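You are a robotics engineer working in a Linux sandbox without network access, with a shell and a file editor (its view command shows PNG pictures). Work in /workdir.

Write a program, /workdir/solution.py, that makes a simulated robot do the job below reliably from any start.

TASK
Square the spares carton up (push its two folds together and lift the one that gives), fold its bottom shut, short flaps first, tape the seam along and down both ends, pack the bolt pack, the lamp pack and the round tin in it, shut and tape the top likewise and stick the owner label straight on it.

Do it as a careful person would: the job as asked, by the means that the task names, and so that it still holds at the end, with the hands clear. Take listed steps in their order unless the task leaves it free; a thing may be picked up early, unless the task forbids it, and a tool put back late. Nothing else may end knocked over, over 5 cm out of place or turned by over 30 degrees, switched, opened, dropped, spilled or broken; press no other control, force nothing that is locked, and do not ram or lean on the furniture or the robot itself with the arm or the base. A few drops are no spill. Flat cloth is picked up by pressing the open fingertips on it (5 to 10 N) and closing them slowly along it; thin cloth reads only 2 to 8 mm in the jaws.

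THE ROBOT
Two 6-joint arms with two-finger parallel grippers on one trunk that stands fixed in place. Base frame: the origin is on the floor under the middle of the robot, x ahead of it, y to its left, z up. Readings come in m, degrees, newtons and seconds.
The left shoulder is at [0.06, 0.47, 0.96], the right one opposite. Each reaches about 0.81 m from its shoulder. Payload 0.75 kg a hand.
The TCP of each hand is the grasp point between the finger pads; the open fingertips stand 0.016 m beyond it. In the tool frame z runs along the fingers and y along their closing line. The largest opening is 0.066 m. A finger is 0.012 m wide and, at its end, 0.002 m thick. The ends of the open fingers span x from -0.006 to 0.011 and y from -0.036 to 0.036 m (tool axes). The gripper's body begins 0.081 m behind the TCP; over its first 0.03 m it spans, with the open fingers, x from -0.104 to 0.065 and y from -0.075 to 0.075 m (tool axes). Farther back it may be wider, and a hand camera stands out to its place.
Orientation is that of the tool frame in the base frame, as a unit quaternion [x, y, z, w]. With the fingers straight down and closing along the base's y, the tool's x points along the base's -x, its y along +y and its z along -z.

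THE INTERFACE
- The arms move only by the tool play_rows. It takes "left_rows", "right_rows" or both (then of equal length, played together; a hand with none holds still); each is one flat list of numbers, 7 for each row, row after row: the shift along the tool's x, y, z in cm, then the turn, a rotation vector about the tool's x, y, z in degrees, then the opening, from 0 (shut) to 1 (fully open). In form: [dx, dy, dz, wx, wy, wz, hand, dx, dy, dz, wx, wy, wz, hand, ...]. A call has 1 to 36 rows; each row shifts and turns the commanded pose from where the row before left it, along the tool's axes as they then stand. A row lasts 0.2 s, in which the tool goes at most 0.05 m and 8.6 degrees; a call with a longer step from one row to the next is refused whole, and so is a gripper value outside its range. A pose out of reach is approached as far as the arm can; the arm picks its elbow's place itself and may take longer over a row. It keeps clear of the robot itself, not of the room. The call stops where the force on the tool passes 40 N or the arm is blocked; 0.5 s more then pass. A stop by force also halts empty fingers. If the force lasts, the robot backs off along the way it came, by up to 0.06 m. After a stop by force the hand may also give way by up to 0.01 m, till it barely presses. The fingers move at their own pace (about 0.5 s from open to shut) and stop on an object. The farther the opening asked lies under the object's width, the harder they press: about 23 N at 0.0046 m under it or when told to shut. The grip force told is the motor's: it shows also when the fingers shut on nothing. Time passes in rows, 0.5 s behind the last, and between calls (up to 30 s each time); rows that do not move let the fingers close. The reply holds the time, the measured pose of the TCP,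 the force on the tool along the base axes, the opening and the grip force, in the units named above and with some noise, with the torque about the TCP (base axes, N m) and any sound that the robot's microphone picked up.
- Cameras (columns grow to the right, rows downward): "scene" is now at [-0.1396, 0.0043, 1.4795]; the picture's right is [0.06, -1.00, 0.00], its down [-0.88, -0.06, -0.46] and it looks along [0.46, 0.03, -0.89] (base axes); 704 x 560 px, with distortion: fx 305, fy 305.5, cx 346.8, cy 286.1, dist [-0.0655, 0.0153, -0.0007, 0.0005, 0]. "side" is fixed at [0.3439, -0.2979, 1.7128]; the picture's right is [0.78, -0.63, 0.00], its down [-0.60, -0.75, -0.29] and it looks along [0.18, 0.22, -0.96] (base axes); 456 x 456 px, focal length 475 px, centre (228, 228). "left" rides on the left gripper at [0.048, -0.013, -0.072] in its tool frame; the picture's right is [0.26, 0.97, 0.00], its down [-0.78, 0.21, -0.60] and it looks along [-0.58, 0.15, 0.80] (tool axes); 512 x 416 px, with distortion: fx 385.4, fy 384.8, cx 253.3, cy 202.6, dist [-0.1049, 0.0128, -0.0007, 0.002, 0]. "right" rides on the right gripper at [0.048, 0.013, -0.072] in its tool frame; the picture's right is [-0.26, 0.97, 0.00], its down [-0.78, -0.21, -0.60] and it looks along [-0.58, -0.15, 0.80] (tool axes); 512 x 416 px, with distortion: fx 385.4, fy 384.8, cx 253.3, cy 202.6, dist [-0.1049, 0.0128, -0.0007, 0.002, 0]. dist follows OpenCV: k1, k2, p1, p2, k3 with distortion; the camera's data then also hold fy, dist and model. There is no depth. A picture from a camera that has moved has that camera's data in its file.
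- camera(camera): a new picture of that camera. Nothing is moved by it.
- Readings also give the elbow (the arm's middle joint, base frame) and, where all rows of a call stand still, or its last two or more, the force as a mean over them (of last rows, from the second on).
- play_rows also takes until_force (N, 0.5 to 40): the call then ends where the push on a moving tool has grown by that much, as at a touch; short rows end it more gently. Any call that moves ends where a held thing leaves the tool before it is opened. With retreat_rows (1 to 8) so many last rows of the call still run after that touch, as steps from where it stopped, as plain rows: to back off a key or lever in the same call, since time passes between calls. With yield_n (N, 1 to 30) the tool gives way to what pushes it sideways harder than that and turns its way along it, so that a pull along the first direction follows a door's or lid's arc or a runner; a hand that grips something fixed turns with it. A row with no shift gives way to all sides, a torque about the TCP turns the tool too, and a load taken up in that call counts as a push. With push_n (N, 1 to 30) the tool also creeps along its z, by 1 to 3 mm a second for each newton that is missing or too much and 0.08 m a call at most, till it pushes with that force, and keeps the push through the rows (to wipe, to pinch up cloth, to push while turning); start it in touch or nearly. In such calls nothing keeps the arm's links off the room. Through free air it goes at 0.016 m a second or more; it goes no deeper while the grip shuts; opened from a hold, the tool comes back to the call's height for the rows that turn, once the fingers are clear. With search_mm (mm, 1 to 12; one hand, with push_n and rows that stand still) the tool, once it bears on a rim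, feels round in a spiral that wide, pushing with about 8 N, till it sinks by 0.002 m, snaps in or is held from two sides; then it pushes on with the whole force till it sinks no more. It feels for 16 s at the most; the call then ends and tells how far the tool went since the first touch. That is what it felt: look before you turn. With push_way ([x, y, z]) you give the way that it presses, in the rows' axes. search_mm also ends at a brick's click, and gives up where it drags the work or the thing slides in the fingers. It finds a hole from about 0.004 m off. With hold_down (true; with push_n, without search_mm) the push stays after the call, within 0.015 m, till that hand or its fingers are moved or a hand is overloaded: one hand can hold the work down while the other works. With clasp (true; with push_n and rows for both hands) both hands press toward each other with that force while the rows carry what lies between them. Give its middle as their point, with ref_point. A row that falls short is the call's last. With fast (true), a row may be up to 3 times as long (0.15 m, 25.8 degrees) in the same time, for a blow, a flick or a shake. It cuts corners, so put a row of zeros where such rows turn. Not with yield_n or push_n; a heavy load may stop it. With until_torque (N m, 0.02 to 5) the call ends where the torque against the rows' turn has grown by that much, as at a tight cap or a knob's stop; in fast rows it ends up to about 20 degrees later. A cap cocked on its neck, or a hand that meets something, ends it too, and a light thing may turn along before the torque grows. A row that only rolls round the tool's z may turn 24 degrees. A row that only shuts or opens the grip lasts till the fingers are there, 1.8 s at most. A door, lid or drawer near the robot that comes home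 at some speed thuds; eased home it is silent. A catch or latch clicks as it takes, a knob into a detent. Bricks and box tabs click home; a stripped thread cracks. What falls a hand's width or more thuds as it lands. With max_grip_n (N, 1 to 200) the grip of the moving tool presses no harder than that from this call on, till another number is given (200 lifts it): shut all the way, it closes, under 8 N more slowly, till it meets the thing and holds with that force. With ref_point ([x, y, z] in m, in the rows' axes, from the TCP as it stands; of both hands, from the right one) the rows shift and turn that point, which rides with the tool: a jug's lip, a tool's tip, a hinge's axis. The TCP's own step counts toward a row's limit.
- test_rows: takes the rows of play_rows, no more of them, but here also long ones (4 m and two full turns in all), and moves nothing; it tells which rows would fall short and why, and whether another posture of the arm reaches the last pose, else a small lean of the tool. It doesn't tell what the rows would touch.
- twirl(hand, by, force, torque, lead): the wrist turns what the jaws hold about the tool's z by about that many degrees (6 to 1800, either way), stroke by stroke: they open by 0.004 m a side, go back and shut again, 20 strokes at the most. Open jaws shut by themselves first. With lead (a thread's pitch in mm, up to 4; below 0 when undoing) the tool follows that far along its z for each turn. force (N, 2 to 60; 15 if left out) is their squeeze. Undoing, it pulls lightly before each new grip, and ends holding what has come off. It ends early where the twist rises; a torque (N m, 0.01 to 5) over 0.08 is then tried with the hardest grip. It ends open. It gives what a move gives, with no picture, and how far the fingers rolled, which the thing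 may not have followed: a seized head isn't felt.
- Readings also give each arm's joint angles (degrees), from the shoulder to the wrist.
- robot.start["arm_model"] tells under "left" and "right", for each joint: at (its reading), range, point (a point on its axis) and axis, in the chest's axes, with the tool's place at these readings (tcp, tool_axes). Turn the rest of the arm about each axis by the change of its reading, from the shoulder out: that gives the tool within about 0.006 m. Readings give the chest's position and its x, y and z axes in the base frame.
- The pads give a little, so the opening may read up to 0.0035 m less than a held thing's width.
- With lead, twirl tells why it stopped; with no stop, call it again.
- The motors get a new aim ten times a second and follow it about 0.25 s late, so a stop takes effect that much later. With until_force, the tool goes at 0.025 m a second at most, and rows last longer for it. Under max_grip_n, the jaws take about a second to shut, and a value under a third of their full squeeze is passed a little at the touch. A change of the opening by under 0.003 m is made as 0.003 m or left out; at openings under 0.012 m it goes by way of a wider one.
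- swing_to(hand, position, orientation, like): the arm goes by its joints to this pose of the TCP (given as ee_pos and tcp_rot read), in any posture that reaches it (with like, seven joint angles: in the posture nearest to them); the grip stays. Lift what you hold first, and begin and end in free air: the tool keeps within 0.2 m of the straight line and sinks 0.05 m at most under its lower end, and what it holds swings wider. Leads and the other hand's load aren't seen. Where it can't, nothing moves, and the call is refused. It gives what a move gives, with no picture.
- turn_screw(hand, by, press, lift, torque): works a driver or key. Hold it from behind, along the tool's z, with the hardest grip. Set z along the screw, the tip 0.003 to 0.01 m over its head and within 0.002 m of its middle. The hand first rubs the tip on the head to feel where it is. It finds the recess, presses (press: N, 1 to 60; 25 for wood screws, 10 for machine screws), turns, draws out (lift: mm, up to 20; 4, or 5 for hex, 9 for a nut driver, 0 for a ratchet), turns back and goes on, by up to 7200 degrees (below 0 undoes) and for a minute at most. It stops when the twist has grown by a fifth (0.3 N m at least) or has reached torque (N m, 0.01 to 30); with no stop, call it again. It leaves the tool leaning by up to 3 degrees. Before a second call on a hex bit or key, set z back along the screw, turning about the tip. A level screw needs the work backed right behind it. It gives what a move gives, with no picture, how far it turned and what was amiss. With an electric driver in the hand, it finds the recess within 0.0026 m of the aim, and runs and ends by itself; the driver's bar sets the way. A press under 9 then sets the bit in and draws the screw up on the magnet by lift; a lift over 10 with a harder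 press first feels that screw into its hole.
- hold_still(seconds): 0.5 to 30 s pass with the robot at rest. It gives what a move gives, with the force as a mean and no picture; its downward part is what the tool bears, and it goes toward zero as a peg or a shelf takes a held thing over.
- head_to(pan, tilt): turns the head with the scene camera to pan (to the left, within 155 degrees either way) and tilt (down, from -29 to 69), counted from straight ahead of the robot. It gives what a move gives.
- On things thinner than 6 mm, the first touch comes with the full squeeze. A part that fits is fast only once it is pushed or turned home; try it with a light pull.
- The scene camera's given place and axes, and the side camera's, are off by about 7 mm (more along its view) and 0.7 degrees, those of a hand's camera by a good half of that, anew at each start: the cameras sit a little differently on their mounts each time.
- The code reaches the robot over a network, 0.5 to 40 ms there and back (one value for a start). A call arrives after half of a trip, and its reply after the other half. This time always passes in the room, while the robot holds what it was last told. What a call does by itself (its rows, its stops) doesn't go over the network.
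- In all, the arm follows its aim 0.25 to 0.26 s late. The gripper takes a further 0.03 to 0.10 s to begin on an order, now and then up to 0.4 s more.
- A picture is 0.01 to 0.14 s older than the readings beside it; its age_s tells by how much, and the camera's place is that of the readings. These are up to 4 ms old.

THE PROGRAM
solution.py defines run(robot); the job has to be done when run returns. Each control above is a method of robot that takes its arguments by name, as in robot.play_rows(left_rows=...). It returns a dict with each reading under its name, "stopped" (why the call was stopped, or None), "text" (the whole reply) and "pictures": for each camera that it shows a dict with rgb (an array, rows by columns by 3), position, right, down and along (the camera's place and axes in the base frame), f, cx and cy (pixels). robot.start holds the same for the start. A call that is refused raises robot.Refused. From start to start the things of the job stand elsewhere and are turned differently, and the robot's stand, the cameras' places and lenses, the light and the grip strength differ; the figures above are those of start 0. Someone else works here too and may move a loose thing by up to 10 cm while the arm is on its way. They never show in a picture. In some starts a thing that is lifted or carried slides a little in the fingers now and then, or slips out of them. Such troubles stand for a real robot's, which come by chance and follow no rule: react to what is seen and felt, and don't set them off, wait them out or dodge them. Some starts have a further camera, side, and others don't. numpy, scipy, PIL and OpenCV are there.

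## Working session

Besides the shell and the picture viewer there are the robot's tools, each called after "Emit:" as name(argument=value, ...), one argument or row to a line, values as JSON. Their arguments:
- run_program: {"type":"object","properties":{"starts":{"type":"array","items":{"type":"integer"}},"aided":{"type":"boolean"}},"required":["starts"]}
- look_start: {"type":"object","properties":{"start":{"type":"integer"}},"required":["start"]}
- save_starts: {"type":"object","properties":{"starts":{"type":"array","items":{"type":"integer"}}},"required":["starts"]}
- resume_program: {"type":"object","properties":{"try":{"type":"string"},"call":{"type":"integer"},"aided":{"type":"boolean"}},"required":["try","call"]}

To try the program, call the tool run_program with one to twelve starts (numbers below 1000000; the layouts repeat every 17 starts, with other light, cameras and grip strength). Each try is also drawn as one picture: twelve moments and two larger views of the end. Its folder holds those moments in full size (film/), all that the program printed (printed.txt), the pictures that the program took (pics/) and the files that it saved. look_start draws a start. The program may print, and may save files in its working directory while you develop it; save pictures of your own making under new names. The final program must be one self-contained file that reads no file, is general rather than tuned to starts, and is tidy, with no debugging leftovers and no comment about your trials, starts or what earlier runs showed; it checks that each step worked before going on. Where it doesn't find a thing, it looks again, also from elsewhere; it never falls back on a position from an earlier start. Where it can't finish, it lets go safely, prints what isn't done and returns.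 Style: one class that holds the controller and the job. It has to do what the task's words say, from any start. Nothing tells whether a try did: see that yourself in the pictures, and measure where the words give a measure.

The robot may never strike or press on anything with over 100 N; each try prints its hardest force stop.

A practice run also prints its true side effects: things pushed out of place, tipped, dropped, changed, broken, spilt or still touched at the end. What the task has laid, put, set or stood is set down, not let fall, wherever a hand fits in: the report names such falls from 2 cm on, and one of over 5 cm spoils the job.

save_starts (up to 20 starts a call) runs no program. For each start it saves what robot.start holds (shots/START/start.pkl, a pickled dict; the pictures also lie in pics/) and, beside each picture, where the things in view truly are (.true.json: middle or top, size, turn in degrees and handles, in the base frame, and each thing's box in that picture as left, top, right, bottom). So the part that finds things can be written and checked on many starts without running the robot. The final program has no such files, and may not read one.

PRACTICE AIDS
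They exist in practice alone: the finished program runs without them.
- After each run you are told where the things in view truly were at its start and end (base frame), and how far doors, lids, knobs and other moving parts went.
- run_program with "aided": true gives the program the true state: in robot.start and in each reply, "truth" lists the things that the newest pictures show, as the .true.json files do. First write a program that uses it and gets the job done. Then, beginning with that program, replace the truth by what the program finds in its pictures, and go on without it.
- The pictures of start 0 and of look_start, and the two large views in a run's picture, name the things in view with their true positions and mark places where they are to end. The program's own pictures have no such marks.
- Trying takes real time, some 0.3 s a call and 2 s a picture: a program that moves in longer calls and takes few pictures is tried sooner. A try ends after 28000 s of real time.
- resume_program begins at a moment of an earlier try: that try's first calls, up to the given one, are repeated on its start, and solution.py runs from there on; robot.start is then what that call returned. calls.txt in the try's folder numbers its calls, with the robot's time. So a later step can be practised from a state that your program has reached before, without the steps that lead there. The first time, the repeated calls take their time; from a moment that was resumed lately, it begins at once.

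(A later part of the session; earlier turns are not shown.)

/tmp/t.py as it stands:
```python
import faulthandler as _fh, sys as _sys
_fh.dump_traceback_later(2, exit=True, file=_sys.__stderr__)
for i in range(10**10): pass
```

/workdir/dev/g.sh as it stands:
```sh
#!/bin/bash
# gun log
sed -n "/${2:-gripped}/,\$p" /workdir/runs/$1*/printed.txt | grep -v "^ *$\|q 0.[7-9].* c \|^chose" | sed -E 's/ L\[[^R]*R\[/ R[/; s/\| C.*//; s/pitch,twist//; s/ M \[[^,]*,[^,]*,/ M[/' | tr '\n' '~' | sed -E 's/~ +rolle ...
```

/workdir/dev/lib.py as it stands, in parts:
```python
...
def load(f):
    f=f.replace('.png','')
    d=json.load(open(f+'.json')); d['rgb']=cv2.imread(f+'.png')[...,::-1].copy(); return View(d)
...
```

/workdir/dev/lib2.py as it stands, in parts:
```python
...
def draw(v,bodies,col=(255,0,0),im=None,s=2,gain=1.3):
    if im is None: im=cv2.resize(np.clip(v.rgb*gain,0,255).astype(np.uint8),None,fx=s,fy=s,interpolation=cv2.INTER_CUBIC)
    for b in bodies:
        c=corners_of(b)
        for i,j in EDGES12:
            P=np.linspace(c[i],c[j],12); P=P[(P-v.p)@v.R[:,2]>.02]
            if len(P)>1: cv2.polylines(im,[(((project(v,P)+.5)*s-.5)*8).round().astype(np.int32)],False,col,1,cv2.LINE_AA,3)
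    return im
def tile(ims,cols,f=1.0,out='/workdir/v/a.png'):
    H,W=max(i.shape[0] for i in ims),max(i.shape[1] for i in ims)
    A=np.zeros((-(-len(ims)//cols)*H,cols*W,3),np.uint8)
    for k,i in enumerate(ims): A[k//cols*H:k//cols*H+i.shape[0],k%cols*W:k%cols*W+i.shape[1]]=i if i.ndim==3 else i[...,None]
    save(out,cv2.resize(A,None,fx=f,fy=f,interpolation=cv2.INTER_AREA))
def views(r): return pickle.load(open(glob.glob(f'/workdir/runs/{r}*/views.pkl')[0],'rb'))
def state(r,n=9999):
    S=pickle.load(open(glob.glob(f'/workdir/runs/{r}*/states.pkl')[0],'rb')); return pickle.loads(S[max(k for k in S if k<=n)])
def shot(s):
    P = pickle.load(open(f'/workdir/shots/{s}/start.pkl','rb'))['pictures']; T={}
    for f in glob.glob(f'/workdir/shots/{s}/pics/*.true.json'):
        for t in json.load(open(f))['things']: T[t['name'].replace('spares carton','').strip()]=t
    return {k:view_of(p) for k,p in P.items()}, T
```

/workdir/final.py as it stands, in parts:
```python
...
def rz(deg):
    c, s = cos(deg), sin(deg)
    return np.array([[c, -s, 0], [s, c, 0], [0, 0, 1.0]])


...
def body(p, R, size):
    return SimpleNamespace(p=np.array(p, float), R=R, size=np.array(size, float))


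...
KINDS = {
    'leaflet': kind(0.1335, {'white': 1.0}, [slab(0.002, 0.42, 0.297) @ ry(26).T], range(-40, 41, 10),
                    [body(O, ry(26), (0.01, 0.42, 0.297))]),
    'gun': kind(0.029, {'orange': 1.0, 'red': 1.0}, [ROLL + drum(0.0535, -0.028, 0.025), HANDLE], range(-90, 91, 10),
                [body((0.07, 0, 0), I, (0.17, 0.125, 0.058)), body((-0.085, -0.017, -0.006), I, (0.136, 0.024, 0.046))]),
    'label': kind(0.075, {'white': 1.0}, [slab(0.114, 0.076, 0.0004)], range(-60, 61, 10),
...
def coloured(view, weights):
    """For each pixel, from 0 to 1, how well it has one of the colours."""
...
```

```bash
cd /workdir && python3 dev/t.py 081_start46 112 150 | cut -c1-170 | head -30; grep -n "#12[0-4]" -A1 runs/081_start46/printed.txt | cut -c1-200| head; sed -n 119,124p runs/081_start46/calls.txt | cut -c1-200; echo; python3 dev/t.py 081_start27 108 127 | cut -c1-170 | head -20; echo; python3 dev/t.py 081_start19 | grep -E "leaflet|carton" | cut -c1-150; echo; dev/g.sh 081_start18 | grep -A14 "^#314" | sed -e 's/grip \[[^]]*\]//' -e 's/ M\[.*//' | cut -c1-180; python3 dev/t.py 081_start18 285 322 | grep -E "^#" | grep -v heard | cut -c1-200
```

```text
== 081_start46
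#112 astride L[388 -35 926]e[1 1 -1]F[-2 2 31]w54 | C[418 -50 856] h155 r0 t0 s92
gun by right: [ 638.8 -370.9 15.4] q 0.77 c 0.88
gun by right: [ 639.2 -370.7 15.6] q 0.67 c 0.86
#122 stopped in row 8 (right hand): the force on the tool changed by as much as was asked; the commanded pose now lies on the row's line as far along as the tool got
gun [ 633.5 -374.3 14.9] q 0.92 c 0.84
gun by right: [ 645.8 -368.9 15.5] q 0.77 c 0.88
gun by right: [ 645.8 -369.1 15.6] q 0.66 c 0.86
#135 stopped in row 8 (right hand): the force on the tool changed by as much as was asked; the commanded pose now lies on the row's line as far along as the tool got
gun [ 640.5 -372.7 14.9] q 0.93 c 0.84
gun by right: [ 652.9 -367.8 15.3] q 0.78 c 0.88
gun by right: [ 651.6 -368.3 15.3] q 0.71 c 0.85
#149 stopped in row 7 (right hand): the force on the tool changed by as much as was asked; the commanded pose now lies on the row's line as far along as the tool got
gun [ 645.8 -371. 14.5] q 0.94 c 0.84
gun by right: [ 658.1 -366.3 15.1] q 0.78 c 0.88
gun by right: [ 656.6 -366.8 15. ] q 0.71 c 0.85
112:   #122 stopped in row 8 (right hand): the force on the tool changed by as much as was asked; the commanded pose now lies on the row's line, as far along as the tool got
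113-  gun by scene: [ 633.5 -374.3   14.9] q 0.92 c 0.84
119 224.1 s play_rows
120 224.8 s play_rows
121 224.9 s camera
122 229.4 s play_rows
123 230.3 s play_rows
124 231.2 s play_rows

== 081_start27
#108 astride L[388 -35 926]e[1 2 -1]F[-2 5 28]w55
gun [ 579.5 -409.9 22.7] q 0.93 c 0.82
gun [ 578.9 -409.8 22.7] q 0.93 c 0.82
Traceback (most recent call last):
part()
raise RuntimeError('the tape does not cover the seam and both ends')
RuntimeError: the tape does not cover the seam and both ends
Stopped as the tape does not cover the seam and both ends. Not done: taping the bottom packing folding the top shut taping the top labelling
#127 end fb54

carton C[504 -29 726] h90 r0 t90 s2 q 0.95
leaflet [ 930.3 -107.6 43.1] q 0.15 c 0.57
leaflet [ 929.9 -109.2 42.5] q 0.15 c 0.57
leaflet by left: [450. 0. 0.] q 0.00 c 0.00
leaflet by left: [450. 0. 0.] q 0.00 c 0.00
leaflet by left: [450. 0. 0.] q 0.00 c 0.00
leaflet by right: [450. 0. 0.] q 0.00 c 0.00
leaflet by right: [450. 0. 0.] q 0.00 c 0.00
leaflet by right: [402.5 1.3 17.6] q 0.00 c 0.02
RuntimeError: the leaflet cannot be found
Stopped as the leaflet cannot be found. Not done: looking the table over squaring the carton up folding the bottom shut taping the bottom packing fold

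#314 lifted R[468 -401 970]e[1 0 2]F[10 -1 -5]w22 ro [-206 365 -42]  [-0.7 1.1 -38] lean 13
 gun in hand [-48.9 -17. 0.9 42.1] q 0.75
#316 in hand R[518 -95 1051]e[-2 2 5]F[0 0 -9]w22 ro [-160 0 33]  [-1.4 0.7 -1] lean 25
#317 [-0.151 -0.056 8. ] R[564 -117 963]e[0 -1 1]F[-10 -5 -4]w22 ro [-157 5 -67]  [-0.9 0.8 0] lean 9
 #321 heard: rip
#321 [-0.136 -0.054 14. ] R[532 -105 962]e[1 -3 -2]F[17 4 -7]w24 ro [-138 7 -70]  [-0.6 11.1 1] lean 13
 #322 heard: rip snap rip
#322 [-0.136 -0.01 17. ] R[523 -101 1006]e[1 -3 -1]F[7 -3 -10]w24 ro [-138 7 -26]  [-1.0 11.1 2] lean 16
 #323 heard: rip
#323 [-0.142 0.026 4. ] R[567 -118 1042]e[-1 0 -2]F[-12 -5 -7]w22 ro [-148 -2 9]  [1.5 2.1 -2] lean 6
 gun in hand [-47.3 -17.1 -1.9 43. ] q 0.63
#324 in hand R[567 -118 1042]e[-1 0 -2]F[-12 -5 -7]w22 ro [-148 -2 9]  [0.6 2.1 -2] lean 6
 #325 heard: rip
#325 [-0.035 0.012 0. ] R[513 -111 1010]e[30 -33 -16]F[22 2 -4]w26 ro [-137 38 -23]  [-2.7 17.4 -9] lean 17
#327 [0.116 0.012 12. ] R[349 -26 1012]e[38 -25 -7]F[16 2 -2]w29 ro [-142 44 -2]  [-10.5 22.9 -7] lean 36
#289 pinched L[499 90 890]e[0 -1 -2]F[1 0 4]w3 R[326 -71 890]e[-1 2 -2]F[-4 -5 1]w2 rt94
#294 held L[370 68 947]e[0 0 1]F[-1 0 -4]w40 R[453 -149 836]e[1 2 7]F[0 0 16]w27 | C[418 -46 772] h156 r-0 t0 s89 lt91 roun[505 -78 743]y111 lamp[468 -40 747]y-114 bolt[417 -2 743]y66
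#296 folded L[502 -8 818]e[3 4 -2]F[-2 7 17]w66 bt90
#300 folded R[441 -139 819]e[-2 -1 -1]F[-12 -12 19]w66 ft90
#303 astride L[387 -35 842]e[0 2 -1]F[-6 11 29]w55
#310 gripped R[481 -403 750]e[1 -1 0]F[2 1 4]w22 roun[507 -78 743]y111 bolt[419 -2 743]y67
#312 raised R[472 -403 871]e[1 -2 -1]F[0 0 -9]w22
#314 lifted R[468 -401 970]e[1 0 2]F[10 -1 -5]w22
#316 in hand R[518 -95 1051]e[-2 2 5]F[0 0 -9]w22
#317 [-0.151 -0.056 8. ] R[564 -117 963]e[0 -1 1]F[-10 -5 -4]w22
#321 [-0.136 -0.054 14. ] R[532 -105 962]e[1 -3 -2]F[17 4 -7]w24
#322 [-0.136 -0.01 17. ] R[523 -101 1006]e[1 -3 -1]F[7 -3 -10]w24
```

```bash
cd /workdir && cat dev/lib2.py | head -50; cat > /tmp/a.py <<'EOF'
exec(open('/workdir/dev/lib2.py').read())
for r in ('081_start46','080_start46'):
  for v in views(r):
    t=v.truth.get('red tape gun')
    if t and 110<v.n<(160 if r[2]=='1' else 235): print(r,v.n,v.camera,np.round(np.array(t['centre'])*1000),t['yaw'],(v.tools['right'][0]*1000).round())
EOF
python3 /tmp/a.py; grep -n "stopped in row" runs/080_start46/printed.txt | cut -c1-60; sed -n 1,141p src/f_plan.py
```

```text
import json,glob,os,sys,pickle,time
for f in sorted(glob.glob('/workdir/src/[a-c]*.py')): exec(compile(open(f).read(),f,'exec'))
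np.set_printoptions(precision=4, suppress=True, linewidth=200)
def save(f,a): cv2.imwrite(f,a[...,::-1] if a.ndim==3 else a)
exec(open('/workdir/dev/truth.py').read())
EDGES12=[(i,j) for i in range(8) for j in range(i) if bin(i^j).count('1')==1]
def draw(v,bodies,col=(255,0,0),im=None,s=2,gain=1.3):
    if im is None: im=cv2.resize(np.clip(v.rgb*gain,0,255).astype(np.uint8),None,fx=s,fy=s,interpolation=cv2.INTER_CUBIC)
    for b in bodies:
        c=corners_of(b)
        for i,j in EDGES12:
            P=np.linspace(c[i],c[j],12); P=P[(P-v.p)@v.R[:,2]>.02]
            if len(P)>1: cv2.polylines(im,[(((project(v,P)+.5)*s-.5)*8).round().astype(np.int32)],False,col,1,cv2.LINE_AA,3)
    return im
def tile(ims,cols,f=1.0,out='/workdir/v/a.png'):
    H,W=max(i.shape[0] for i in ims),max(i.shape[1] for i in ims)
    A=np.zeros((-(-len(ims)//cols)*H,cols*W,3),np.uint8)
    for k,i in enumerate(ims): A[k//cols*H:k//cols*H+i.shape[0],k%cols*W:k%cols*W+i.shape[1]]=i if i.ndim==3 else i[...,None]
    save(out,cv2.resize(A,None,fx=f,fy=f,interpolation=cv2.INTER_AREA))
def views(r): return pickle.load(open(glob.glob(f'/workdir/runs/{r}*/views.pkl')[0],'rb'))
def state(r,n=9999):
    S=pickle.load(open(glob.glob(f'/workdir/runs/{r}*/states.pkl')[0],'rb')); return pickle.loads(S[max(k for k in S if k<=n)])
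def shot(s):
    P = pickle.load(open(f'/workdir/shots/{s}/start.pkl','rb'))['pictures']; T={}
    for f in glob.glob(f'/workdir/shots/{s}/pics/*.true.json'):
        for t in json.load(open(f))['things']: T[t['name'].replace('spares carton','').strip()]=t
    return {k:view_of(p) for k,p in P.items()}, T
081_start46 118 right [ 620. -373.  749.] 16.0 [ 586. -405.  832.]
081_start46 121 right [ 620. -373.  749.] 16.0 [ 599. -399.  830.]
081_start46 131 right [ 627. -372.  749.] 16.0 [ 593. -402.  829.]
081_start46 134 right [ 627. -372.  749.] 16.0 [ 606. -397.  830.]
081_start46 143 right [ 634. -370.  749.] 16.0 [ 600. -400.  831.]
081_start46 148 right [ 634. -370.  749.] 16.0 [ 613. -398.  831.]
081_start46 159 right [ 639. -368.  749.] 15.0 [ 605. -400.  832.]
080_start46 117 right [ 620. -373.  749.] 16.0 [ 583. -404.  830.]
080_start46 122 right [ 620. -373.  749.] 16.0 [ 597. -400.  832.]
080_start46 133 right [ 625. -372.  749.] 16.0 [ 587. -404.  827.]
080_start46 135 right [ 625. -372.  749.] 16.0 [ 602. -399.  830.]
080_start46 146 right [ 631. -371.  749.] 16.0 [ 595. -403.  828.]
080_start46 151 right [ 631. -371.  749.] 16.0 [ 608. -396.  829.]
080_start46 160 right [ 637. -369.  749.] 16.0 [ 602. -399.  830.]
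080_start46 165 right [ 637. -369.  749.] 16.0 [ 616. -397.  831.]
080_start46 179 right [ 643. -367.  749.] 15.0 [ 608. -397.  830.]
080_start46 184 right [ 643. -367.  749.] 15.0 [ 622. -393.  831.]
080_start46 195 right [ 652. -365.  749.] 15.0 [ 615. -396.  829.]
080_start46 198 right [ 652. -365.  749.] 15.0 [ 630. -392.  830.]
080_start46 209 right [ 660. -363.  749.] 15.0 [ 626. -394.  831.]
080_start46 214 right [ 660. -363.  749.] 15.0 [ 640. -390.  831.]
080_start46 223 right [ 673. -357.  749.] 14.0 [ 637. -385.  829.]
080_start46 225 right [ 673. -357.  749.] 14.0 [ 635. -384.  748.]
080_start46 227 scene [ 674. -358.  749.] 9.0 [ 635. -381.  747.]
080_start46 232 scene [ 553. -108. 1096.] -22.0 [ 521.  -99. 1136.]
112:   #123 stopped in row 7 (right hand): the force on the 
118:   #136 stopped in row 8 (right hand): the force on the 
124:   #152 stopped in row 7 (right hand): the force on the 
130:   #166 stopped in row 8 (right hand): the force on the 
137:   #185 stopped in row 8 (right hand): the force on the 
143:   #199 stopped in row 8 (right hand): the force on the 
149:   #215 stopped in row 8 (right hand): the force on the 

    # --------------------------------------------------------- keeping clear

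    def links(self, hand, q):
        """Points along the forearm and the upper arm."""
        points = chain(hand, q)[2] + self.arm[hand].shift
        return np.vstack([np.linspace(points[3], points[2], 10), np.linspace(points[2], points[1], 8)[:5]])

    def room(self, hand, q, opening, bodies):
        """How far the arm in this posture, with what it holds, stays from the bodies."""
        p, R = self.placed(hand, q)
        points = p + np.vstack([hand_skin(opening), self.arm[hand].held]) @ R.T
        return min(gap(points, bodies), gap(self.links(hand, q), bodies) - 0.04)

    def other_arm(self, hand):
        other = HANDS[hand == 'left']
        arm = self.arm[other]
        p, R = self.placed(other, arm.q)
        shapes = [*finger_points(arm.grip), *HAND_BLOCKS] + [arm.held] * (len(arm.held) > 0)
        bodies = [body(p + R @ (c.min(0) + c.max(0)) / 2, R, np.ptp(c, axis=0)) for c in shapes]
        joints = chain(other, arm.q)[2]
        return bodies + [body((a + b) / 2, frame(b - a, y=rz(SIDE[other] * arm.q[0]) @ Y), (0.08, 0.08, 0.36))
                         for a, b in ((joints[1], joints[2]), (joints[2], joints[3]))]

    def around(self, *but):
        """All that stands on the table, but for the things named."""
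        bodies = [body(thing.p + thing.R @ part.p, thing.R @ part.R, part.size) for name, thing in self.things.items()
                  if name not in but for part in (KINDS[name].solids if name in KINDS else [FEEDER])]
        return bodies if 'carton' in but or self.box is None else bodies + panels(self.box)

    def eased(self, hand, w):
        """The waypoint, leant about the fingertips toward the shoulder as far as the arm's reach demands."""
        tip = w.p + TIP * w.R[:, 2]
        axis = unit(np.cross(w.R[:, 2], tip - SHOULDER[hand]))
        for lean in range(0, 60, 2):
            R = turned(lean * axis) @ w.R
            if np.linalg.norm(tip - (TIP + HAND) * R[:, 2] - SHOULDER[hand]) < 0.595:
                break
        return tip_way(tip, R, w.grip, w.push)

    def follow(self, hand, ways):
        """The postures in which the arm can go straight through all the waypoints, or None."""
        first = self.solve(hand, ways[0].p, ways[0].R)
        for q in () if first is None else sorted((first, flipped(first)), key=lambda q: abs(q[3]) - 60 * (q[4] > 0)):
            postures, fine = [], True
            for a, b in zip(ways[:1] + ways, ways):
                turn = turn_of(a.R.T @ b.R)
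                count = 1 + int(max(np.linalg.norm(b.p - a.p) / 0.03, np.linalg.norm(turn) / 10))
                for t in np.arange(1, count + 1) / count:
                    if fine:
                        before, q = q, self.solve(hand, a.p + t * (b.p - a.p), a.R @ turned(t * turn), q)
                        fine = margin(q) > 5 and abs(q[4]) > 13 and np.abs(q - before).max() < 45
                postures.append(q)
            if fine:
                return postures
        return None

    def choose(self, hand, options, bodies, enough=0.015):
        """Of (cost, waypoints, value) options: the value of the cheapest one in reach with enough room."""
        best = (-np.inf, None)
        for cost, ways, value in sorted(options, key=lambda option: option[0]):
            score = enough - cost
            if score <= best[0]:
                break
            postures = self.follow(hand, ways)
            for q, w in zip(postures or (), ways):
                if score > best[0]:
                    score = min(score, self.room(hand, q, w.grip or 0.0, bodies) - cost)
            if postures and score > best[0]:
                best = (score, value, cost)
        if best[1] is None:
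            raise RuntimeError(f'the {hand} arm does not reach the work')
        self.note(f'chose {hand} room {best[0] + best[2]:.4f} cost {best[2]:.4f}', None)
        return best[1]

    def sweep(self, hand, q0, q1, grip):
        """A path that moves all joints evenly, but for the wrist's rolls, which rest while it straightens."""
        if q0[4] * q1[4] < 0 and np.abs(q1 - q0)[[3, 5]].max() > 1:
            a, b = (q0 + (q1 - q0) * np.clip((q0[4] - bend) / (q0[4] - q1[4]), 0, 1)
                    for bend in np.sign(q0[4]) * np.array([14, -14]))
            a[[3, 5]] = b[[3, 5]] = (a + b)[[3, 5]] / 2
            return self.sweep(hand, q0, a, grip) + self.sweep(hand, a, b, grip) + self.sweep(hand, b, q1, grip)
        poses = [fk(hand, q0 + t * (q1 - q0)) for t in np.linspace(0, 1, 9)]
        count = 1 + int(8 * max(max(np.linalg.norm(b[0] - a[0]) / 0.04, np.linalg.norm(turn_of(a[1].T @ b[1])) / 8)
                                for a, b in zip(poses, poses[1:])))
        count = max(count, int(np.abs(q1 - q0).max() / 12))
        return [(q0 + (q1 - q0) * k / count, grip, np.zeros(3)) for k in range(1, count + 1)]

    def route(self, hand, goal, grip, bodies):
        """A path through free air to a posture, on which a load's weight does not turn it in the jaws."""
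        start, (mass, centre) = self.arm[hand].q, self.arm[hand].load
        need = min(0.025, *(self.room(hand, q, grip, bodies) - 0.003 for q in (start, goal)))

        def raised(q, by):
            p, R = self.placed(hand, q)
            return self.solve(hand, p + by * (Z + 0.3 * unit((SHOULDER[hand] - p) * [1, 1, 0])), R, q)

        detours = [[]]
        for by in (0.05, 0.1, 0.16, 0.24):
            detours += [[raised(goal, by)], [raised(start, by)], [raised(start, by), raised(goal, by)]]
        detours += [[PARKED], [STRETCHED]] + [[raised(start, by), PARKED, raised(goal, by)] for by in (0.05, 0.1, 0.16)]
        chance = np.random.default_rng(0)
        detours += [[q + chance.normal(0, 18, 6) for q in (start, goal)] for _ in range(150)]
        for bearable, detour in itertools.product((0.13, 0.17, 0.3), detours):
            if all(margin(q) > 0 for q in detour):
                stops = [start, *detour, goal]
                path = [step for a, b in zip(stops, stops[1:]) for step in self.sweep(hand, a, b, grip)]
                postures = [start] + [step[0] for step in path]
                postures += [(a + b) / 2 for a, b in zip(postures, postures[1:])]
                if (all(9.81 * mass * abs(np.cross(centre, fk(hand, q)[1][2])[1]) < bearable for q in postures)
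                        and all(self.room(hand, q, grip, bodies) >= need for q in postures)):
                    return path
        raise RuntimeError(f'the {hand} arm finds no free way')

    def release(self, hand):
        """Opens a hand where it is and lifts it clear."""
        self.unload(hand)
        self.jaws(200, **{hand: min(JAW, self.width(hand) + 0.03)})
        self.move(**{hand: self.eased(hand, self.shifted(hand, 0.09 * Z))})

    def travel(self, but=(), **goals):
        """Takes the hands through free air to the first of the waypoints ahead of them; for None, parks them."""
        starts, paths = {hand: self.arm[hand].q for hand in goals}, {}
        try:
            for hand, ways in goals.items():
                postures = [PARKED] if ways is None else self.follow(hand, ways)
                if postures is None:
                    raise RuntimeError(f'a pose is out of reach of the {hand} arm')
                q, grip = postures[0], self.arm[hand].grip if ways is None or ways[0].grip is None else ways[0].grip
                paths[hand] = self.route(hand, q, grip, [*FURNITURE, *self.around(*but), *self.other_arm(hand)])
                self.arm[hand].q = q
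            apart = len(paths) == 2 and all(abs(q[4]) >= 13 for path in paths.values() for q, _, _ in path)
            for k in range(max(map(len, paths.values())) if apart else 0):
                (q, grip, _), (self.arm['right'].q, _, _) = (paths[h][min(k, len(paths[h]) - 1)] for h in HANDS)
                apart = apart and self.room('left', q, grip, self.other_arm('left')) > 0.01
        finally:
            for hand, q in starts.items():
                self.arm[hand].q = q
        if self.play(paths) if apart else any(self.traverse(hand, path) for hand, path in paths.items()):
            raise RuntimeError('an arm was stopped on its way')
        self.trim(*paths, gain=0.4)
```

```bash
cd /workdir && cat src/c_xfind.py | sed -n 1,187p | grep -v '^$' | head -170; cat src/e_see.py | sed -n 60,124p
```

```text
# ------------------------------------------------ finding things in pictures
def drum(radius, low, high):
    return np.array([[radius * cos(a), radius * sin(a), z] for a in range(0, 360, 20) for z in (low, high)])
def slab(x, y, z):
    return block(*np.outer((x, y, z), (-0.5, 0.5)))
def kind(height, colours, parts, turns, solids):
    """How a thing looks: the height of its middle, its weighted colours, its shape as convex parts,
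    the headings to try it at, and the bodies to keep clear of."""
    return SimpleNamespace(height=height, colours=colours, parts=parts, turns=turns, solids=solids)
def pack_kind(name, colour):
    size = GOODS[name][0]
    return kind(size[2] / 2, {colour: 1.0, 'white': 0.7}, [slab(*size)], range(-90, 90, 12), [body(O, I, size)])
HANDLE = np.vstack([block((-0.153, -0.024), (-0.028, -0.006), (-0.012, 0.012)),
                    block((-0.153, -0.024), (-0.024, -0.01), (-0.017, 0.017))])
KINDS = {
    'leaflet': kind(0.1335, {'white': 1.0}, [slab(0.002, 0.42, 0.297) @ ry(26).T], range(-40, 41, 10),
                    [body(O, ry(26), (0.01, 0.42, 0.297))]),
    'gun': kind(0.029, {'orange': 1.0, 'red': 1.0}, [ROLL + drum(0.0535, -0.028, 0.025), HANDLE], range(-90, 91, 10),
                [body((0.07, 0, 0), I, (0.17, 0.125, 0.058)), body((-0.085, -0.017, -0.006), I, (0.136, 0.024, 0.046))]),
    'label': kind(0.075, {'white': 1.0}, [slab(0.114, 0.076, 0.0004)], range(-60, 61, 10),
                  [body(-0.037 * Z, I, (0.114, 0.076, 0.076))]),
    'bolt pack': pack_kind('bolt pack', 'red'),
    'lamp pack': pack_kind('lamp pack', 'blue'),
    'round tin': kind(0.0155, {'green': 1.0, 'white': 0.8}, [drum(0.0277, -0.0155, 0.0155)], [0],
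                      [body(O, rz(turn), (0.055, 0.028, 0.031)) for turn in (0, 60, 120)]),
}
FEEDER = body((0.026, 0, -0.0375), I, (0.12, 0.12, 0.075))
def ramp(value, low, high):
    return np.clip((value - low) / (high - low), 0, 1)
def coloured(view, weights):
    """For each pixel, from 0 to 1, how well it has one of the colours."""
    rgb = cv2.GaussianBlur(view.rgb.astype(np.float32), (0, 0), 0.7) + 6
    a, b = np.log(rgb[..., 0] / rgb[..., 1]), np.log(rgb[..., 1] / rgb[..., 2])
    grey = np.abs(a - 0.02) + np.abs(b - 0.03) < 0.15
    if grey.any():
        a, b = a - np.median(a[grey]), b - np.median(b[grey])
    maps = {'brown': ramp(b, 0.12, 0.24) * ramp(a, 0.04, 0.12) * ramp(1.6 * b - a, 0, 0.1),
            'orange': ramp(b, 0.5, 0.7) * ramp(a, 0.25, 0.35),
            'red': ramp(a - 1.3 * b, 0.06, 0.25) * ramp(a, 0.08, 0.25),
            'blue': ramp(-a - b, 0.2, 0.45) * ramp(-b, 0.05, 0.15),
            'green': ramp(-a, 0.06, 0.2) * ramp(b, -0.02, 0.08),
            'white': ramp(rgb.min(2), 105, 150) * ramp(np.abs(a) + np.abs(b), 0.45, 0.25)}
    return np.minimum(sum(weight * maps[name] for name, weight in weights.items()), 1).astype(np.float32)
def showing(view, colours, points):
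    """The share of the unhidden ones of some points at which a view shows the colours."""
    pixels = project(view, points)
    seen = sample(view.free * 255, pixels) > 200
    return float(sample(coloured(view, colours), pixels)[seen].mean()) if seen.any() else 0.0
def tints(view, points):
    """The ratios of red to green and of green to blue at some points, as logarithms."""
    return np.diff(np.log(sample(cv2.GaussianBlur(view.rgb, (0, 0), 1), project(view, points)) + 6.0))
def silhouette(view, parts, grow=0):
    return np.max([np.zeros_like(view.free)] + [outline_mask(view, part, grow) for part in parts], axis=0)
def search(view, likely, free, model, guesses):
    """Slides each guess (x, y, ...) of a model over the table, and returns the one that covers the colour best."""
    image, best = np.pad((likely - 0.5) * free, 150), (-np.inf, guesses[0])
    for x in guesses:
        parts = model(x)
        mask, middle = silhouette(view, parts), np.vstack(parts).mean(0)
        rim = cv2.dilate(mask, np.ones((7, 7)))
        left, top, width, height = cv2.boundingRect(rim)
        if mask.any():
            template = (1.5 * mask - 0.5 * rim)[top:top + height, left:left + width].astype(np.float32)
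            spots = level_grid(0.18, 0.95, -0.62, 0.62, middle[2], 0.003).reshape(-1, 3)
            score = sample(cv2.matchTemplate(image, template, cv2.TM_CCORR),
                           project(view, spots) - project(view, middle) + [left + 150, top + 150])
            if score.max() > best[0]:
                best = (score.max(), np.array([*(x[:2] + (spots[score.argmax()] - middle)[:2]), *x[2:]]))
    return best[1]
def outline(view, free, parts):
    """Points along the visible outline of convex parts, as weights of their corners, with outward normals."""
    corners, weights, normals, first = np.vstack(parts), [], [], 0
    for part in parts:
        local = (part - view.p) @ view.R
        if local[:, 2].min() > 0.01:
            flat = (local[:, :2] / local[:, 2:]).astype(np.float32)
            hull = cv2.convexHull(flat, returnPoints=False).ravel()
            for i, j in zip(hull, np.roll(hull, -1)):
                count = int(np.linalg.norm(part[j] - part[i]) / 0.004)
                for t in (np.arange(count) + 0.5) / max(count, 1):
                    weights.append(np.bincount([first + i, first + j], [1 - t, t], len(corners)))
                    normals.append(unit((flat[j] - flat[i])[::-1] * [1, -1]))
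        first += len(part)
    weights, normals = np.reshape(weights, (-1, len(corners))), np.reshape(normals, (-1, 2))
    if len(weights):
        pixels = project(view, weights @ corners)
        keep = (sample(free * (1 - silhouette(view, parts)) * 255, pixels + 2.5 * normals) > 200)
        keep &= sample(free * 255, pixels - 2 * normals) > 200
        weights, normals = weights[keep], normals[keep]
    return weights, normals
def edge_offsets(view, likely, pixels, normals, reach):
    """How far along each normal, in pixels, the colour ends at an edge; NaN where it does not."""
    steps = np.arange(-int(2 * reach) - 8, int(2 * reach) + 9) / 2
    line = pixels[:, None] + steps[:, None] * normals[:, None]
    beside = (normals[:, ::-1] * [1, -1])[:, None]
    rgb = sum(sample(view.rgb, line + k * beside).astype(float) for k in (-1, 0, 1)) / 3
    slope = np.linalg.norm(np.roll(rgb, -1, 1) - np.roll(rgb, 1, 1), axis=2)
    colour = sample(likely, line)
    inside, outside = (np.mean([np.roll(colour, side * k, 1) for k in span], 0)
                       for side, span in ((1, range(1, 7)), (-1, range(3, 9))))
    score = (np.sqrt(slope) * (inside - outside) * (1 - 0.3 * (steps / reach) ** 2))[:, 8:-8]
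    rows, k = np.arange(len(pixels)), score.argmax(1) + 8
    for _ in range(3):
        k = k + np.argmax([slope[rows, k + d] for d in (-1, 0, 1)], 0) - 1
    offsets = steps[k] + np.clip(peak(*(slope[rows, k + d] for d in (-1, 0, 1))), -1, 1) / 2
    return np.where(score.max(1) > 0.8, offsets, np.nan)
def fit_outline(sights, model, guess, spread):
    """Fits a model to its outline in (view, colour, unhidden) sights. Returns it and the share of outline met."""
    x, spread = np.array(guess, float), np.array(spread, float)
    for reach in (0.016, 0.01, 0.006, 0.004):
        parts = model(x)
        corners = np.vstack(parts)
        nudged = [np.vstack(model(x + 0.02 * step)) for step in np.diag(spread)]
        slopes, misses = [np.zeros((0, len(x)))], [np.zeros(0)]
        for view, likely, free in sights:
            weights, normals = outline(view, free, parts)
            if len(weights):
                pixels = project(view, weights @ corners)
                metres = np.maximum((weights @ corners - view.p) @ view.R[:, 2], 0.05) / view.K[0, 0]
                offsets = edge_offsets(view, likely, pixels, normals, max(2.0, reach / np.median(metres)))
                misses.append(offsets * metres)
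                slopes.append(np.column_stack([((project(view, weights @ c) - pixels) * normals).sum(1) * metres / 0.02
                                               for c in nudged]))
        misses = np.concatenate(misses)
        met, step = ~np.isnan(misses), np.zeros(len(x))
        J, miss = np.vstack(slopes)[met], misses[met]
        if len(miss) < 12:
            return x, 0.0
        for scale in reach * np.array([1, 0.5, 0.3, 0.25, 0.25]):
            trust = 1 / (1 + ((miss - J @ step) / scale) ** 2) / 0.003 ** 2
            step = np.linalg.solve(J.T * trust @ J + np.eye(len(x)), J.T * trust @ miss + (guess - x) / spread)
        x = x + step * spread
    return x, (np.abs(miss - J @ step) < 0.003).sum() / max(len(misses), 32)
def match(sights, model, guess, variants, spread):
    """Fits a model where it is expected and, if that is not convincing, where a search of the first sight finds it."""
    near, view = fit_outline(sights, model, guess, spread), sights[0][0]
    if near[1] > 0.85:
        return near
    x = view.p + view.R[:, 2] * (TABLE - view.p[2]) / min(view.R[2, 2], -0.3)
    for _ in range(2):
        x = search(*sights[0], model, [np.array([*x[:2], *variant]) for variant in variants])
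    far = fit_outline(sights, model, x, spread)
    return far if far[1] > near[1] + 0.05 else near
def placing(parts, height):
    """The model of a level thing: its parts for a given x, y and heading."""
    return lambda x: [[x[0], x[1], height] + part @ rz(x[2]).T for part in parts]
def rested(box, x):
    """The carton on the table at a given x and y, with a further turn, a corner angle and further folds of the flaps."""
    box = carton([x[0], x[1], 0], rz(x[2]) @ box.R, x[3], box.flaps)
    box.p[2] = TABLE - min(corners_of(part)[:, 2].min() for part in panels(box))
    box.flaps[0, :len(x) - 4] += x[4:]
    return box
    def calibrate_arms(self, views):
        first, second, ray1, ray2 = table_matches(views)
        spread = np.tile([1, 0.5, 0.5, 3, 3, 3, 0.005, 0.005, 0.005, 0.3, 0.3, 0.3, 0.001, 0.001, 0.002], 2)
        aims = {hand: self.arm[hand].q - self.arm[hand].offset for hand in HANDS}

        def misfit(x):
            for hand, values in zip(HANDS, np.split(x * spread, 2)):
                self.arm[hand].offset, self.arm[hand].mount, self.arm[hand].shift = np.split(values, [6, 12])
            p, R = (np.array(a) for a in zip(*(self.camera_pose(view.camera, view.read) for view in views)))

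            def spot(k, ray):
                d = np.einsum('nij,nj->ni', R[k], ray)
                return (p[k] + d * ((TABLE - p[k, 2]) / d[:, 2])[:, None])[:, :2]

            return np.concatenate([(spot(first, ray1) - spot(second, ray2)).ravel() / 0.002, x])

        x = np.zeros(len(spread))
        for scale in (10.0, 0.5):
            x = least_squares(misfit, x, loss='soft_l1', f_scale=scale, max_nfev=12).x
        miss = 0.002 * np.median(np.abs(misfit(x)))
        if miss > 0.0015:
            raise RuntimeError('the hand cameras disagree about the table')
        for hand in HANDS:
            self.arm[hand].q = aims[hand] + self.arm[hand].offset
        for view in views:
            self.place_camera(view)

    def calibrate_head(self, scene, views):
        """Fits the scene camera to the table as the hand cameras saw it."""
        step, half = 0.002, 22
        grid = level_grid(0.12, 1.05, -0.75, 0.75, TABLE, step)
        textures, seen = (np.sum(a, 0, dtype=np.float32) for a in zip(*(grain(v, grid, 1.4, 10) for v in views)))
        known = textures / np.maximum(seen, 1)
        p, R = scene.p, scene.R
        spread = np.array([0.008, 0.008, 0.008, 0.7, 0.7, 0.7])
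        for reach in (22, 3):
            texture, bare = grain(scene, grid, 0.8, 10)
            spots, pixels = [], []
            edge = half + reach
            for i in range(edge, grid.shape[0] - edge, 18):
                for j in range(edge, grid.shape[1] - edge, 18):
                    patch = np.s_[i - half:i + half + 1, j - half:j + half + 1]
                    if ((seen[patch] > 0) & (bare[patch] > 0)).mean() < 0.85:
                        continue
                    score = cv2.matchTemplate(texture[i - edge:i + edge + 1, j - edge:j + edge + 1], known[patch],
                                              cv2.TM_CCOEFF_NORMED)
                    a, b = np.unravel_index(score.argmax(), score.shape)
                    if score[a, b] > 0.55 and 0 < min(a, b) and max(a, b) < 2 * reach:
                        shift = np.array([a + peak(*score[a - 1:a + 2, b]), b + peak(*score[a, b - 1:b + 2]), reach])
                        spots.append(grid[i, j])
                        pixels.append(project(scene, grid[i, j] - step * (shift - reach)))
            if len(spots) < 20:
                raise RuntimeError('the scene camera does not show enough of the table')
            spots, pixels = np.array(spots), np.array(pixels)

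            def misfit(x, keep):
                scene.p, scene.R = p + (x * spread)[:3], turned((x * spread)[3:]) @ R
                return np.concatenate([(project(scene, spots[keep]) - pixels[keep]).ravel() / 0.3, x])

            x, keep, every = np.zeros(6), np.ones(len(spots), bool), slice(None)
            for limit in (4.0, 1.5, 1.0):
                x = least_squares(misfit, x, loss='soft_l1', f_scale=0.7, args=(keep,), max_nfev=30).x
                miss = np.linalg.norm(misfit(x, every)[:-6].reshape(-1, 2), axis=1)
                keep = miss < max(limit, np.median(miss))
        self.head = (scene.p, scene.R)
```

```bash
cd /workdir && rm -f v/a.png; cat > /tmp/a.py <<'EOF'
exec(open('/workdir/dev/lib2.py').read())
ims=[]
def gb(p,yaw): return [body(p+rz(yaw)@s.p,rz(yaw)@s.R,s.size) for s in KINDS['gun'].solids]
for v in views('081_start46'):
    if v.n==121:
        t=v.truth['red tape gun']; im=draw(v,gb(np.array(t['centre']),t['yaw']),(0,255,0),s=1); im=draw(v,gb(np.array([.6392,-.3707,.749]),15.6),(255,255,0),im,s=1); ims.append(im)
S=state('081_start46',122); print(S['arm']['right'].offset,S['arm']['right'].shift,S['arm']['right'].mount,S['arm']['right'].q)
for v in views('081_start27'):
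    if v.n>108 and v.camera=='scene': ims.append(draw(v,[],s=1)[:416,192:]); break
ims.append(draw(views('081_start19')[-8],[],s=1)[:416,100:612])
print([ (v.camera,v.n) for v in views('081_start19')[-9:]])
tile(ims,3)
EOF
python3 /tmp/a.py
```

```text
[ 0.6053  0.004   0.0012 -1.9436 -1.1886  1.9718] [ 0.      0.0003 -0.0007] [ 0.0006 -0.0001 -0.0053  0.183  -0.1057  0.0127] [   7.4098   46.2037   62.0976    0.       71.6987 -165.9475]
[('scene', 34), ('scene', 36), ('left', 38), ('left', 40), ('left', 42), ('right', 45), ('right', 47), ('right', 49), ('scene', 52)]
```

View /workdir/v/a.png

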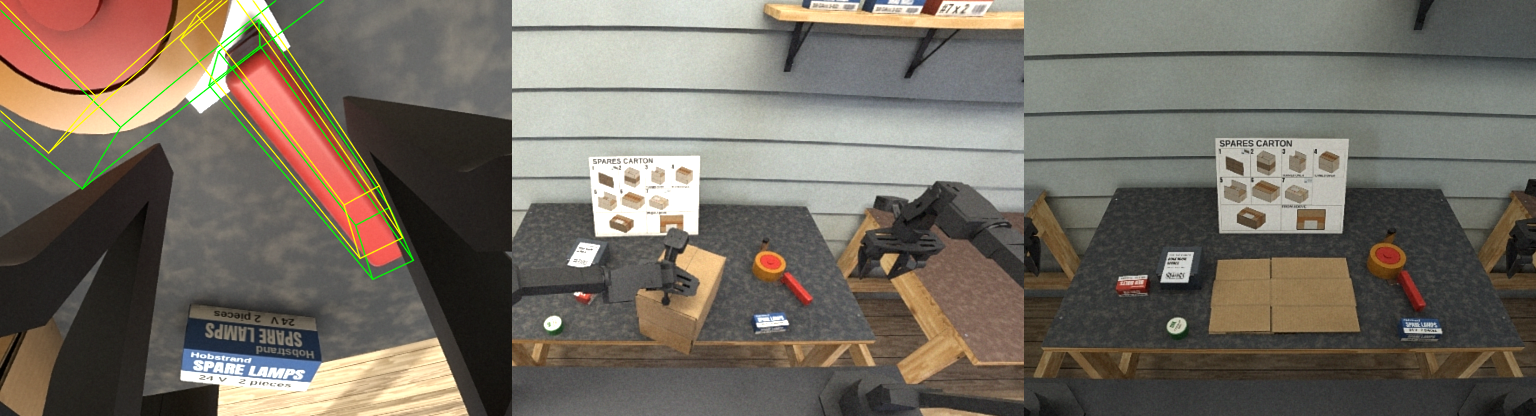

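```bash
cd /workdir && ls shots | sort -n | tr '\n' ' '; cat > /tmp/a.py <<'EOF'
exec(open('/workdir/dev/lib2.py').read())
for s in range(17):
    V,T=shot(s); t=T.get('red tape gun'); l=T.get('lamp pack')
    print(s, t and (np.round(t['centre'][:2],3),t['yaw']), l and np.round(l['centre'][:2],3))
v=[v for v in views('081_start46') if v.n==121][0]
for (x,y) in ((100,120),(180,60),(60,110),(100,50),(300,130),(200,20)):
    c=v.rgb[y,x].astype(float)+6; print(v.rgb[y,x],np.log(c[0]/c[1]).round(2),np.log(c[1]/c[2]).round(2))
v=views('081_start19')[-8]
for (x,y) in ((330,215),(400,145),(380,160),(250,170),(500,170),(380,100),(200,230),(340,310)):
    print(v.rgb[y,x], coloured(v,{'white':1.})[y,x])
EOF
python3 /tmp/a.py; cat dev/off.py
```

```text
0 1 2 3 4 5 6 7 8 9 10 11 12 13 14 15 16 0 None [ 0.377 -0.319]
1 None [ 0.333 -0.32 ]
2 None [ 0.359 -0.394]
3 None [ 0.35  -0.357]
4 None [ 0.375 -0.337]
5 None [ 0.383 -0.32 ]
6 (array([ 0.488, -0.413]), 3.0) [ 0.275 -0.311]
7 None [ 0.297 -0.363]
8 None [ 0.328 -0.403]
9 None [ 0.383 -0.32 ]
10 None [ 0.368 -0.339]
11 (array([ 0.514, -0.401]), 8.0) [ 0.304 -0.367]
12 None [ 0.393 -0.315]
13 None [ 0.274 -0.324]
14 None [ 0.383 -0.32 ]
15 None [ 0.383 -0.32 ]
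16 None [ 0.383 -0.32 ]
[208 172 137] 0.18 0.22
[162 122  83] 0.27 0.36
[193 152 115] 0.23 0.27
[161  85  77] 0.61 0.09
[194  98  90] 0.65 0.08
[131  89  45] 0.37 0.62
[81 63 47] 0.0
[150 149 140] 0.8953701
[85 73 57] 0.0
[88 93 88] 0.0
[ 93 100  94] 0.0
[103 108 103] 0.040748768
[38 39 39] 0.0
[107  89  58] 0.0
import glob,pickle,time,traceback
exec(''.join(open(f).read() for f in sorted(glob.glob('/workdir/src/[a-y]*.py'))))
np.set_printoptions(precision=3, suppress=True, linewidth=200)
def off(r,n):
    S=pickle.load(open(glob.glob(f'/workdir/runs/{r}*/states.pkl')[0],'rb'))
    b=Packer.__new__(Packer); b.__dict__.update(pickle.loads(S[max(k for k in S if k<=n)]))
    b.note=lambda t,c=(): print(t) if c is None else None
    return b
```

Emit:
save_starts(
  starts=[100,101,102,103,104,105,106,107,108,109,110,111,112,113,114,115,116,117,118,119],
)

```text
shots/100: start.pkl, pics/000_scene.true.json, pics/000_right.true.json, pics/000_left.true.json, pics/000_side.true.json
shots/101: start.pkl, pics/000_scene.true.json, pics/000_right.true.json, pics/000_left.true.json, pics/000_side.true.json
shots/102: start.pkl, pics/000_scene.true.json, pics/000_right.true.json, pics/000_left.true.json, pics/000_side.true.json
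shots/103: start.pkl, pics/000_scene.true.json, pics/000_right.true.json, pics/000_left.true.json, pics/000_side.true.json
shots/104: start.pkl, pics/000_scene.true.json, pics/000_right.true.json, pics/000_left.true.json, pics/000_side.true.json
shots/105: start.pkl, pics/000_scene.true.json, pics/000_right.true.json, pics/000_left.true.json, pics/000_side.true.json
shots/106: start.pkl, pics/000_scene.true.json, pics/000_right.true.json, pics/000_left.true.json, pics/000_side.true.json
shots/107: start.pkl, pics/000_scene.true.json, pics/000_right.true.json, pics/000_left.true.json, pics/000_side.true.json
shots/108: start.pkl, pics/000_scene.true.json, pics/000_right.true.json, pics/000_left.true.json, pics/000_side.true.json
shots/109: start.pkl, pics/000_scene.true.json, pics/000_right.true.json, pics/000_left.true.json, pics/000_side.true.json
shots/110: start.pkl, pics/000_scene.true.json, pics/000_right.true.json, pics/000_left.true.json, pics/000_side.true.json
shots/111: start.pkl, pics/000_scene.true.json, pics/000_right.true.json, pics/000_left.true.json, pics/000_side.true.json
shots/112: start.pkl, pics/000_scene.true.json, pics/000_right.true.json, pics/000_left.true.json, pics/000_side.true.json
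shots/113: start.pkl, pics/000_scene.true.json, pics/000_right.true.json, pics/000_left.true.json, pics/000_side.true.json
shots/114: start.pkl, pics/000_scene.true.json, pics/000_right.true.json, pics/000_left.true.json, pics/000_side.true.json
shots/115: start.pkl, pics/000_scene.true.json, pics/000_right.true.json, pics/000_left.true.json, pics/000_side.true.json
shots/116: start.pkl, pics/000_scene.true.json, pics/000_right.true.json, pics/000_left.true.json, pics/000_side.true.json
shots/117: start.pkl, pics/000_scene.true.json, pics/000_right.true.json, pics/000_left.true.json, pics/000_side.true.json
shots/118: start.pkl, pics/000_scene.true.json, pics/000_right.true.json, pics/000_left.true.json, pics/000_side.true.json
shots/119: start.pkl, pics/000_scene.true.json, pics/000_right.true.json, pics/000_left.true.json, pics/000_side.true.json
```

```bash
cd /workdir && sed -n 1,59p src/e_see.py; cat > /tmp/a.py <<'EOF'
exec(open('/workdir/dev/lib2.py').read())
out={}
for f in sorted(glob.glob('/workdir/runs/0[5-9]*/views.pkl')):
    s=int(f.split('start')[-1].split('/')[0].split('_')[0])%17
    if s in out: continue
    for v in pickle.load(open(f,'rb')):
        t=getattr(v,'truth',{}).get('red tape gun')
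        if t and v.n<60: out[s]=(np.round(t['centre'][:2],3).tolist(),t['yaw']); break
print(sorted(out.items()))
EOF
timeout 500 python3 /tmp/a.py
```

```text
    # ----------------------------------------------------------- calibration

    def look(self, camera):
        """A new picture, with the camera's true place and the robot's own parts masked."""
        view = view_of(self.robot.camera(camera=camera)['pictures'][camera])
        view.camera = camera
        if camera == 'scene':
            self.mask_arms(view)
        else:
            view.read, view.opening = self.read_joints(camera), self.width(camera)
            self.place_camera(view)
            self.mask_arms(view)
        return view

    def camera_pose(self, hand, read):
        p, R = self.placed(hand, read + self.arm[hand].offset)
        c, C = mounted(hand, self.arm[hand].mount)
        return p + R @ c, R @ C

    def place_camera(self, view):
        view.p, view.R = self.camera_pose(view.camera, view.read)

    def arm_parts(self, hand, q, opening):
        """The arm as convex bodies, the fingers first."""
        p, R, points, axes = chain(hand, q)
        p, points = p + self.arm[hand].shift, points + self.arm[hand].shift
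        parts = [p + corners @ R.T for corners in (*finger_points(opening), *HAND_BLOCKS)]
        for a, b in ((points[3], points[2]), (points[2], points[1])):
            axes = frame(b - a, y=rz(SIDE[hand] * q[0]) @ Y)
            parts.append(a + block((-0.04, 0.04), (-0.04, 0.04), (-0.03, np.linalg.norm(b - a) + 0.03)) @ axes.T)
        return parts

    def mask_arms(self, view):
        if view.camera == 'scene' and self.head is not None:
            view.p, view.R = self.head
        for hand in HANDS:
            parts = self.arm_parts(hand, self.joints(hand), self.width(hand))
            own = hand == view.camera
            for corners in parts[:2] if own else parts:
                grow = (30 if self.head is None else 9) if own else 2 if view.camera == 'scene' else 6
                view.free &= 1 - outline_mask(view, corners, grow)

    def park(self, *hands):
        self.swing(**{hand: (PARKED, None) for hand in hands})
        self.trim(*hands, gain=0.5)

    def survey(self):
        """Looks the table over with both hands, and works out where the hands and cameras truly are."""
        self.reply = self.robot.head_to(pan=0, tilt=50)
        self.park(*HANDS)
        scene, views = self.look('scene'), []
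        for q in SURVEY:
            self.swing(left=(q, JAW), right=(q, JAW))
            self.trim(*HANDS, gain=0.3)
            views += [self.look(hand) for hand in HANDS]
        self.park(*HANDS)
        self.calibrate_arms(views)
        self.calibrate_head(scene, views)

[(0, ([0.653, -0.369], 1.0)), (1, ([0.519, -0.371], 10.0)), (2, ([0.569, -0.371], 10.0)), (3, ([0.569, -0.371], 10.0)), (4, ([0.565, -0.376], -3.0)), (5, ([0.569, -0.371], 10.0)), (6, ([0.488, -0.413], 3.0)), (7, ([0.524, -0.362], 4.0)), (8, ([0.558, -0.37], -9.0)), (9, ([0.569, -0.371], 10.0)), (10, ([0.575, -0.413], 24.0)), (12, ([0.62, -0.373], 16.0))]
```

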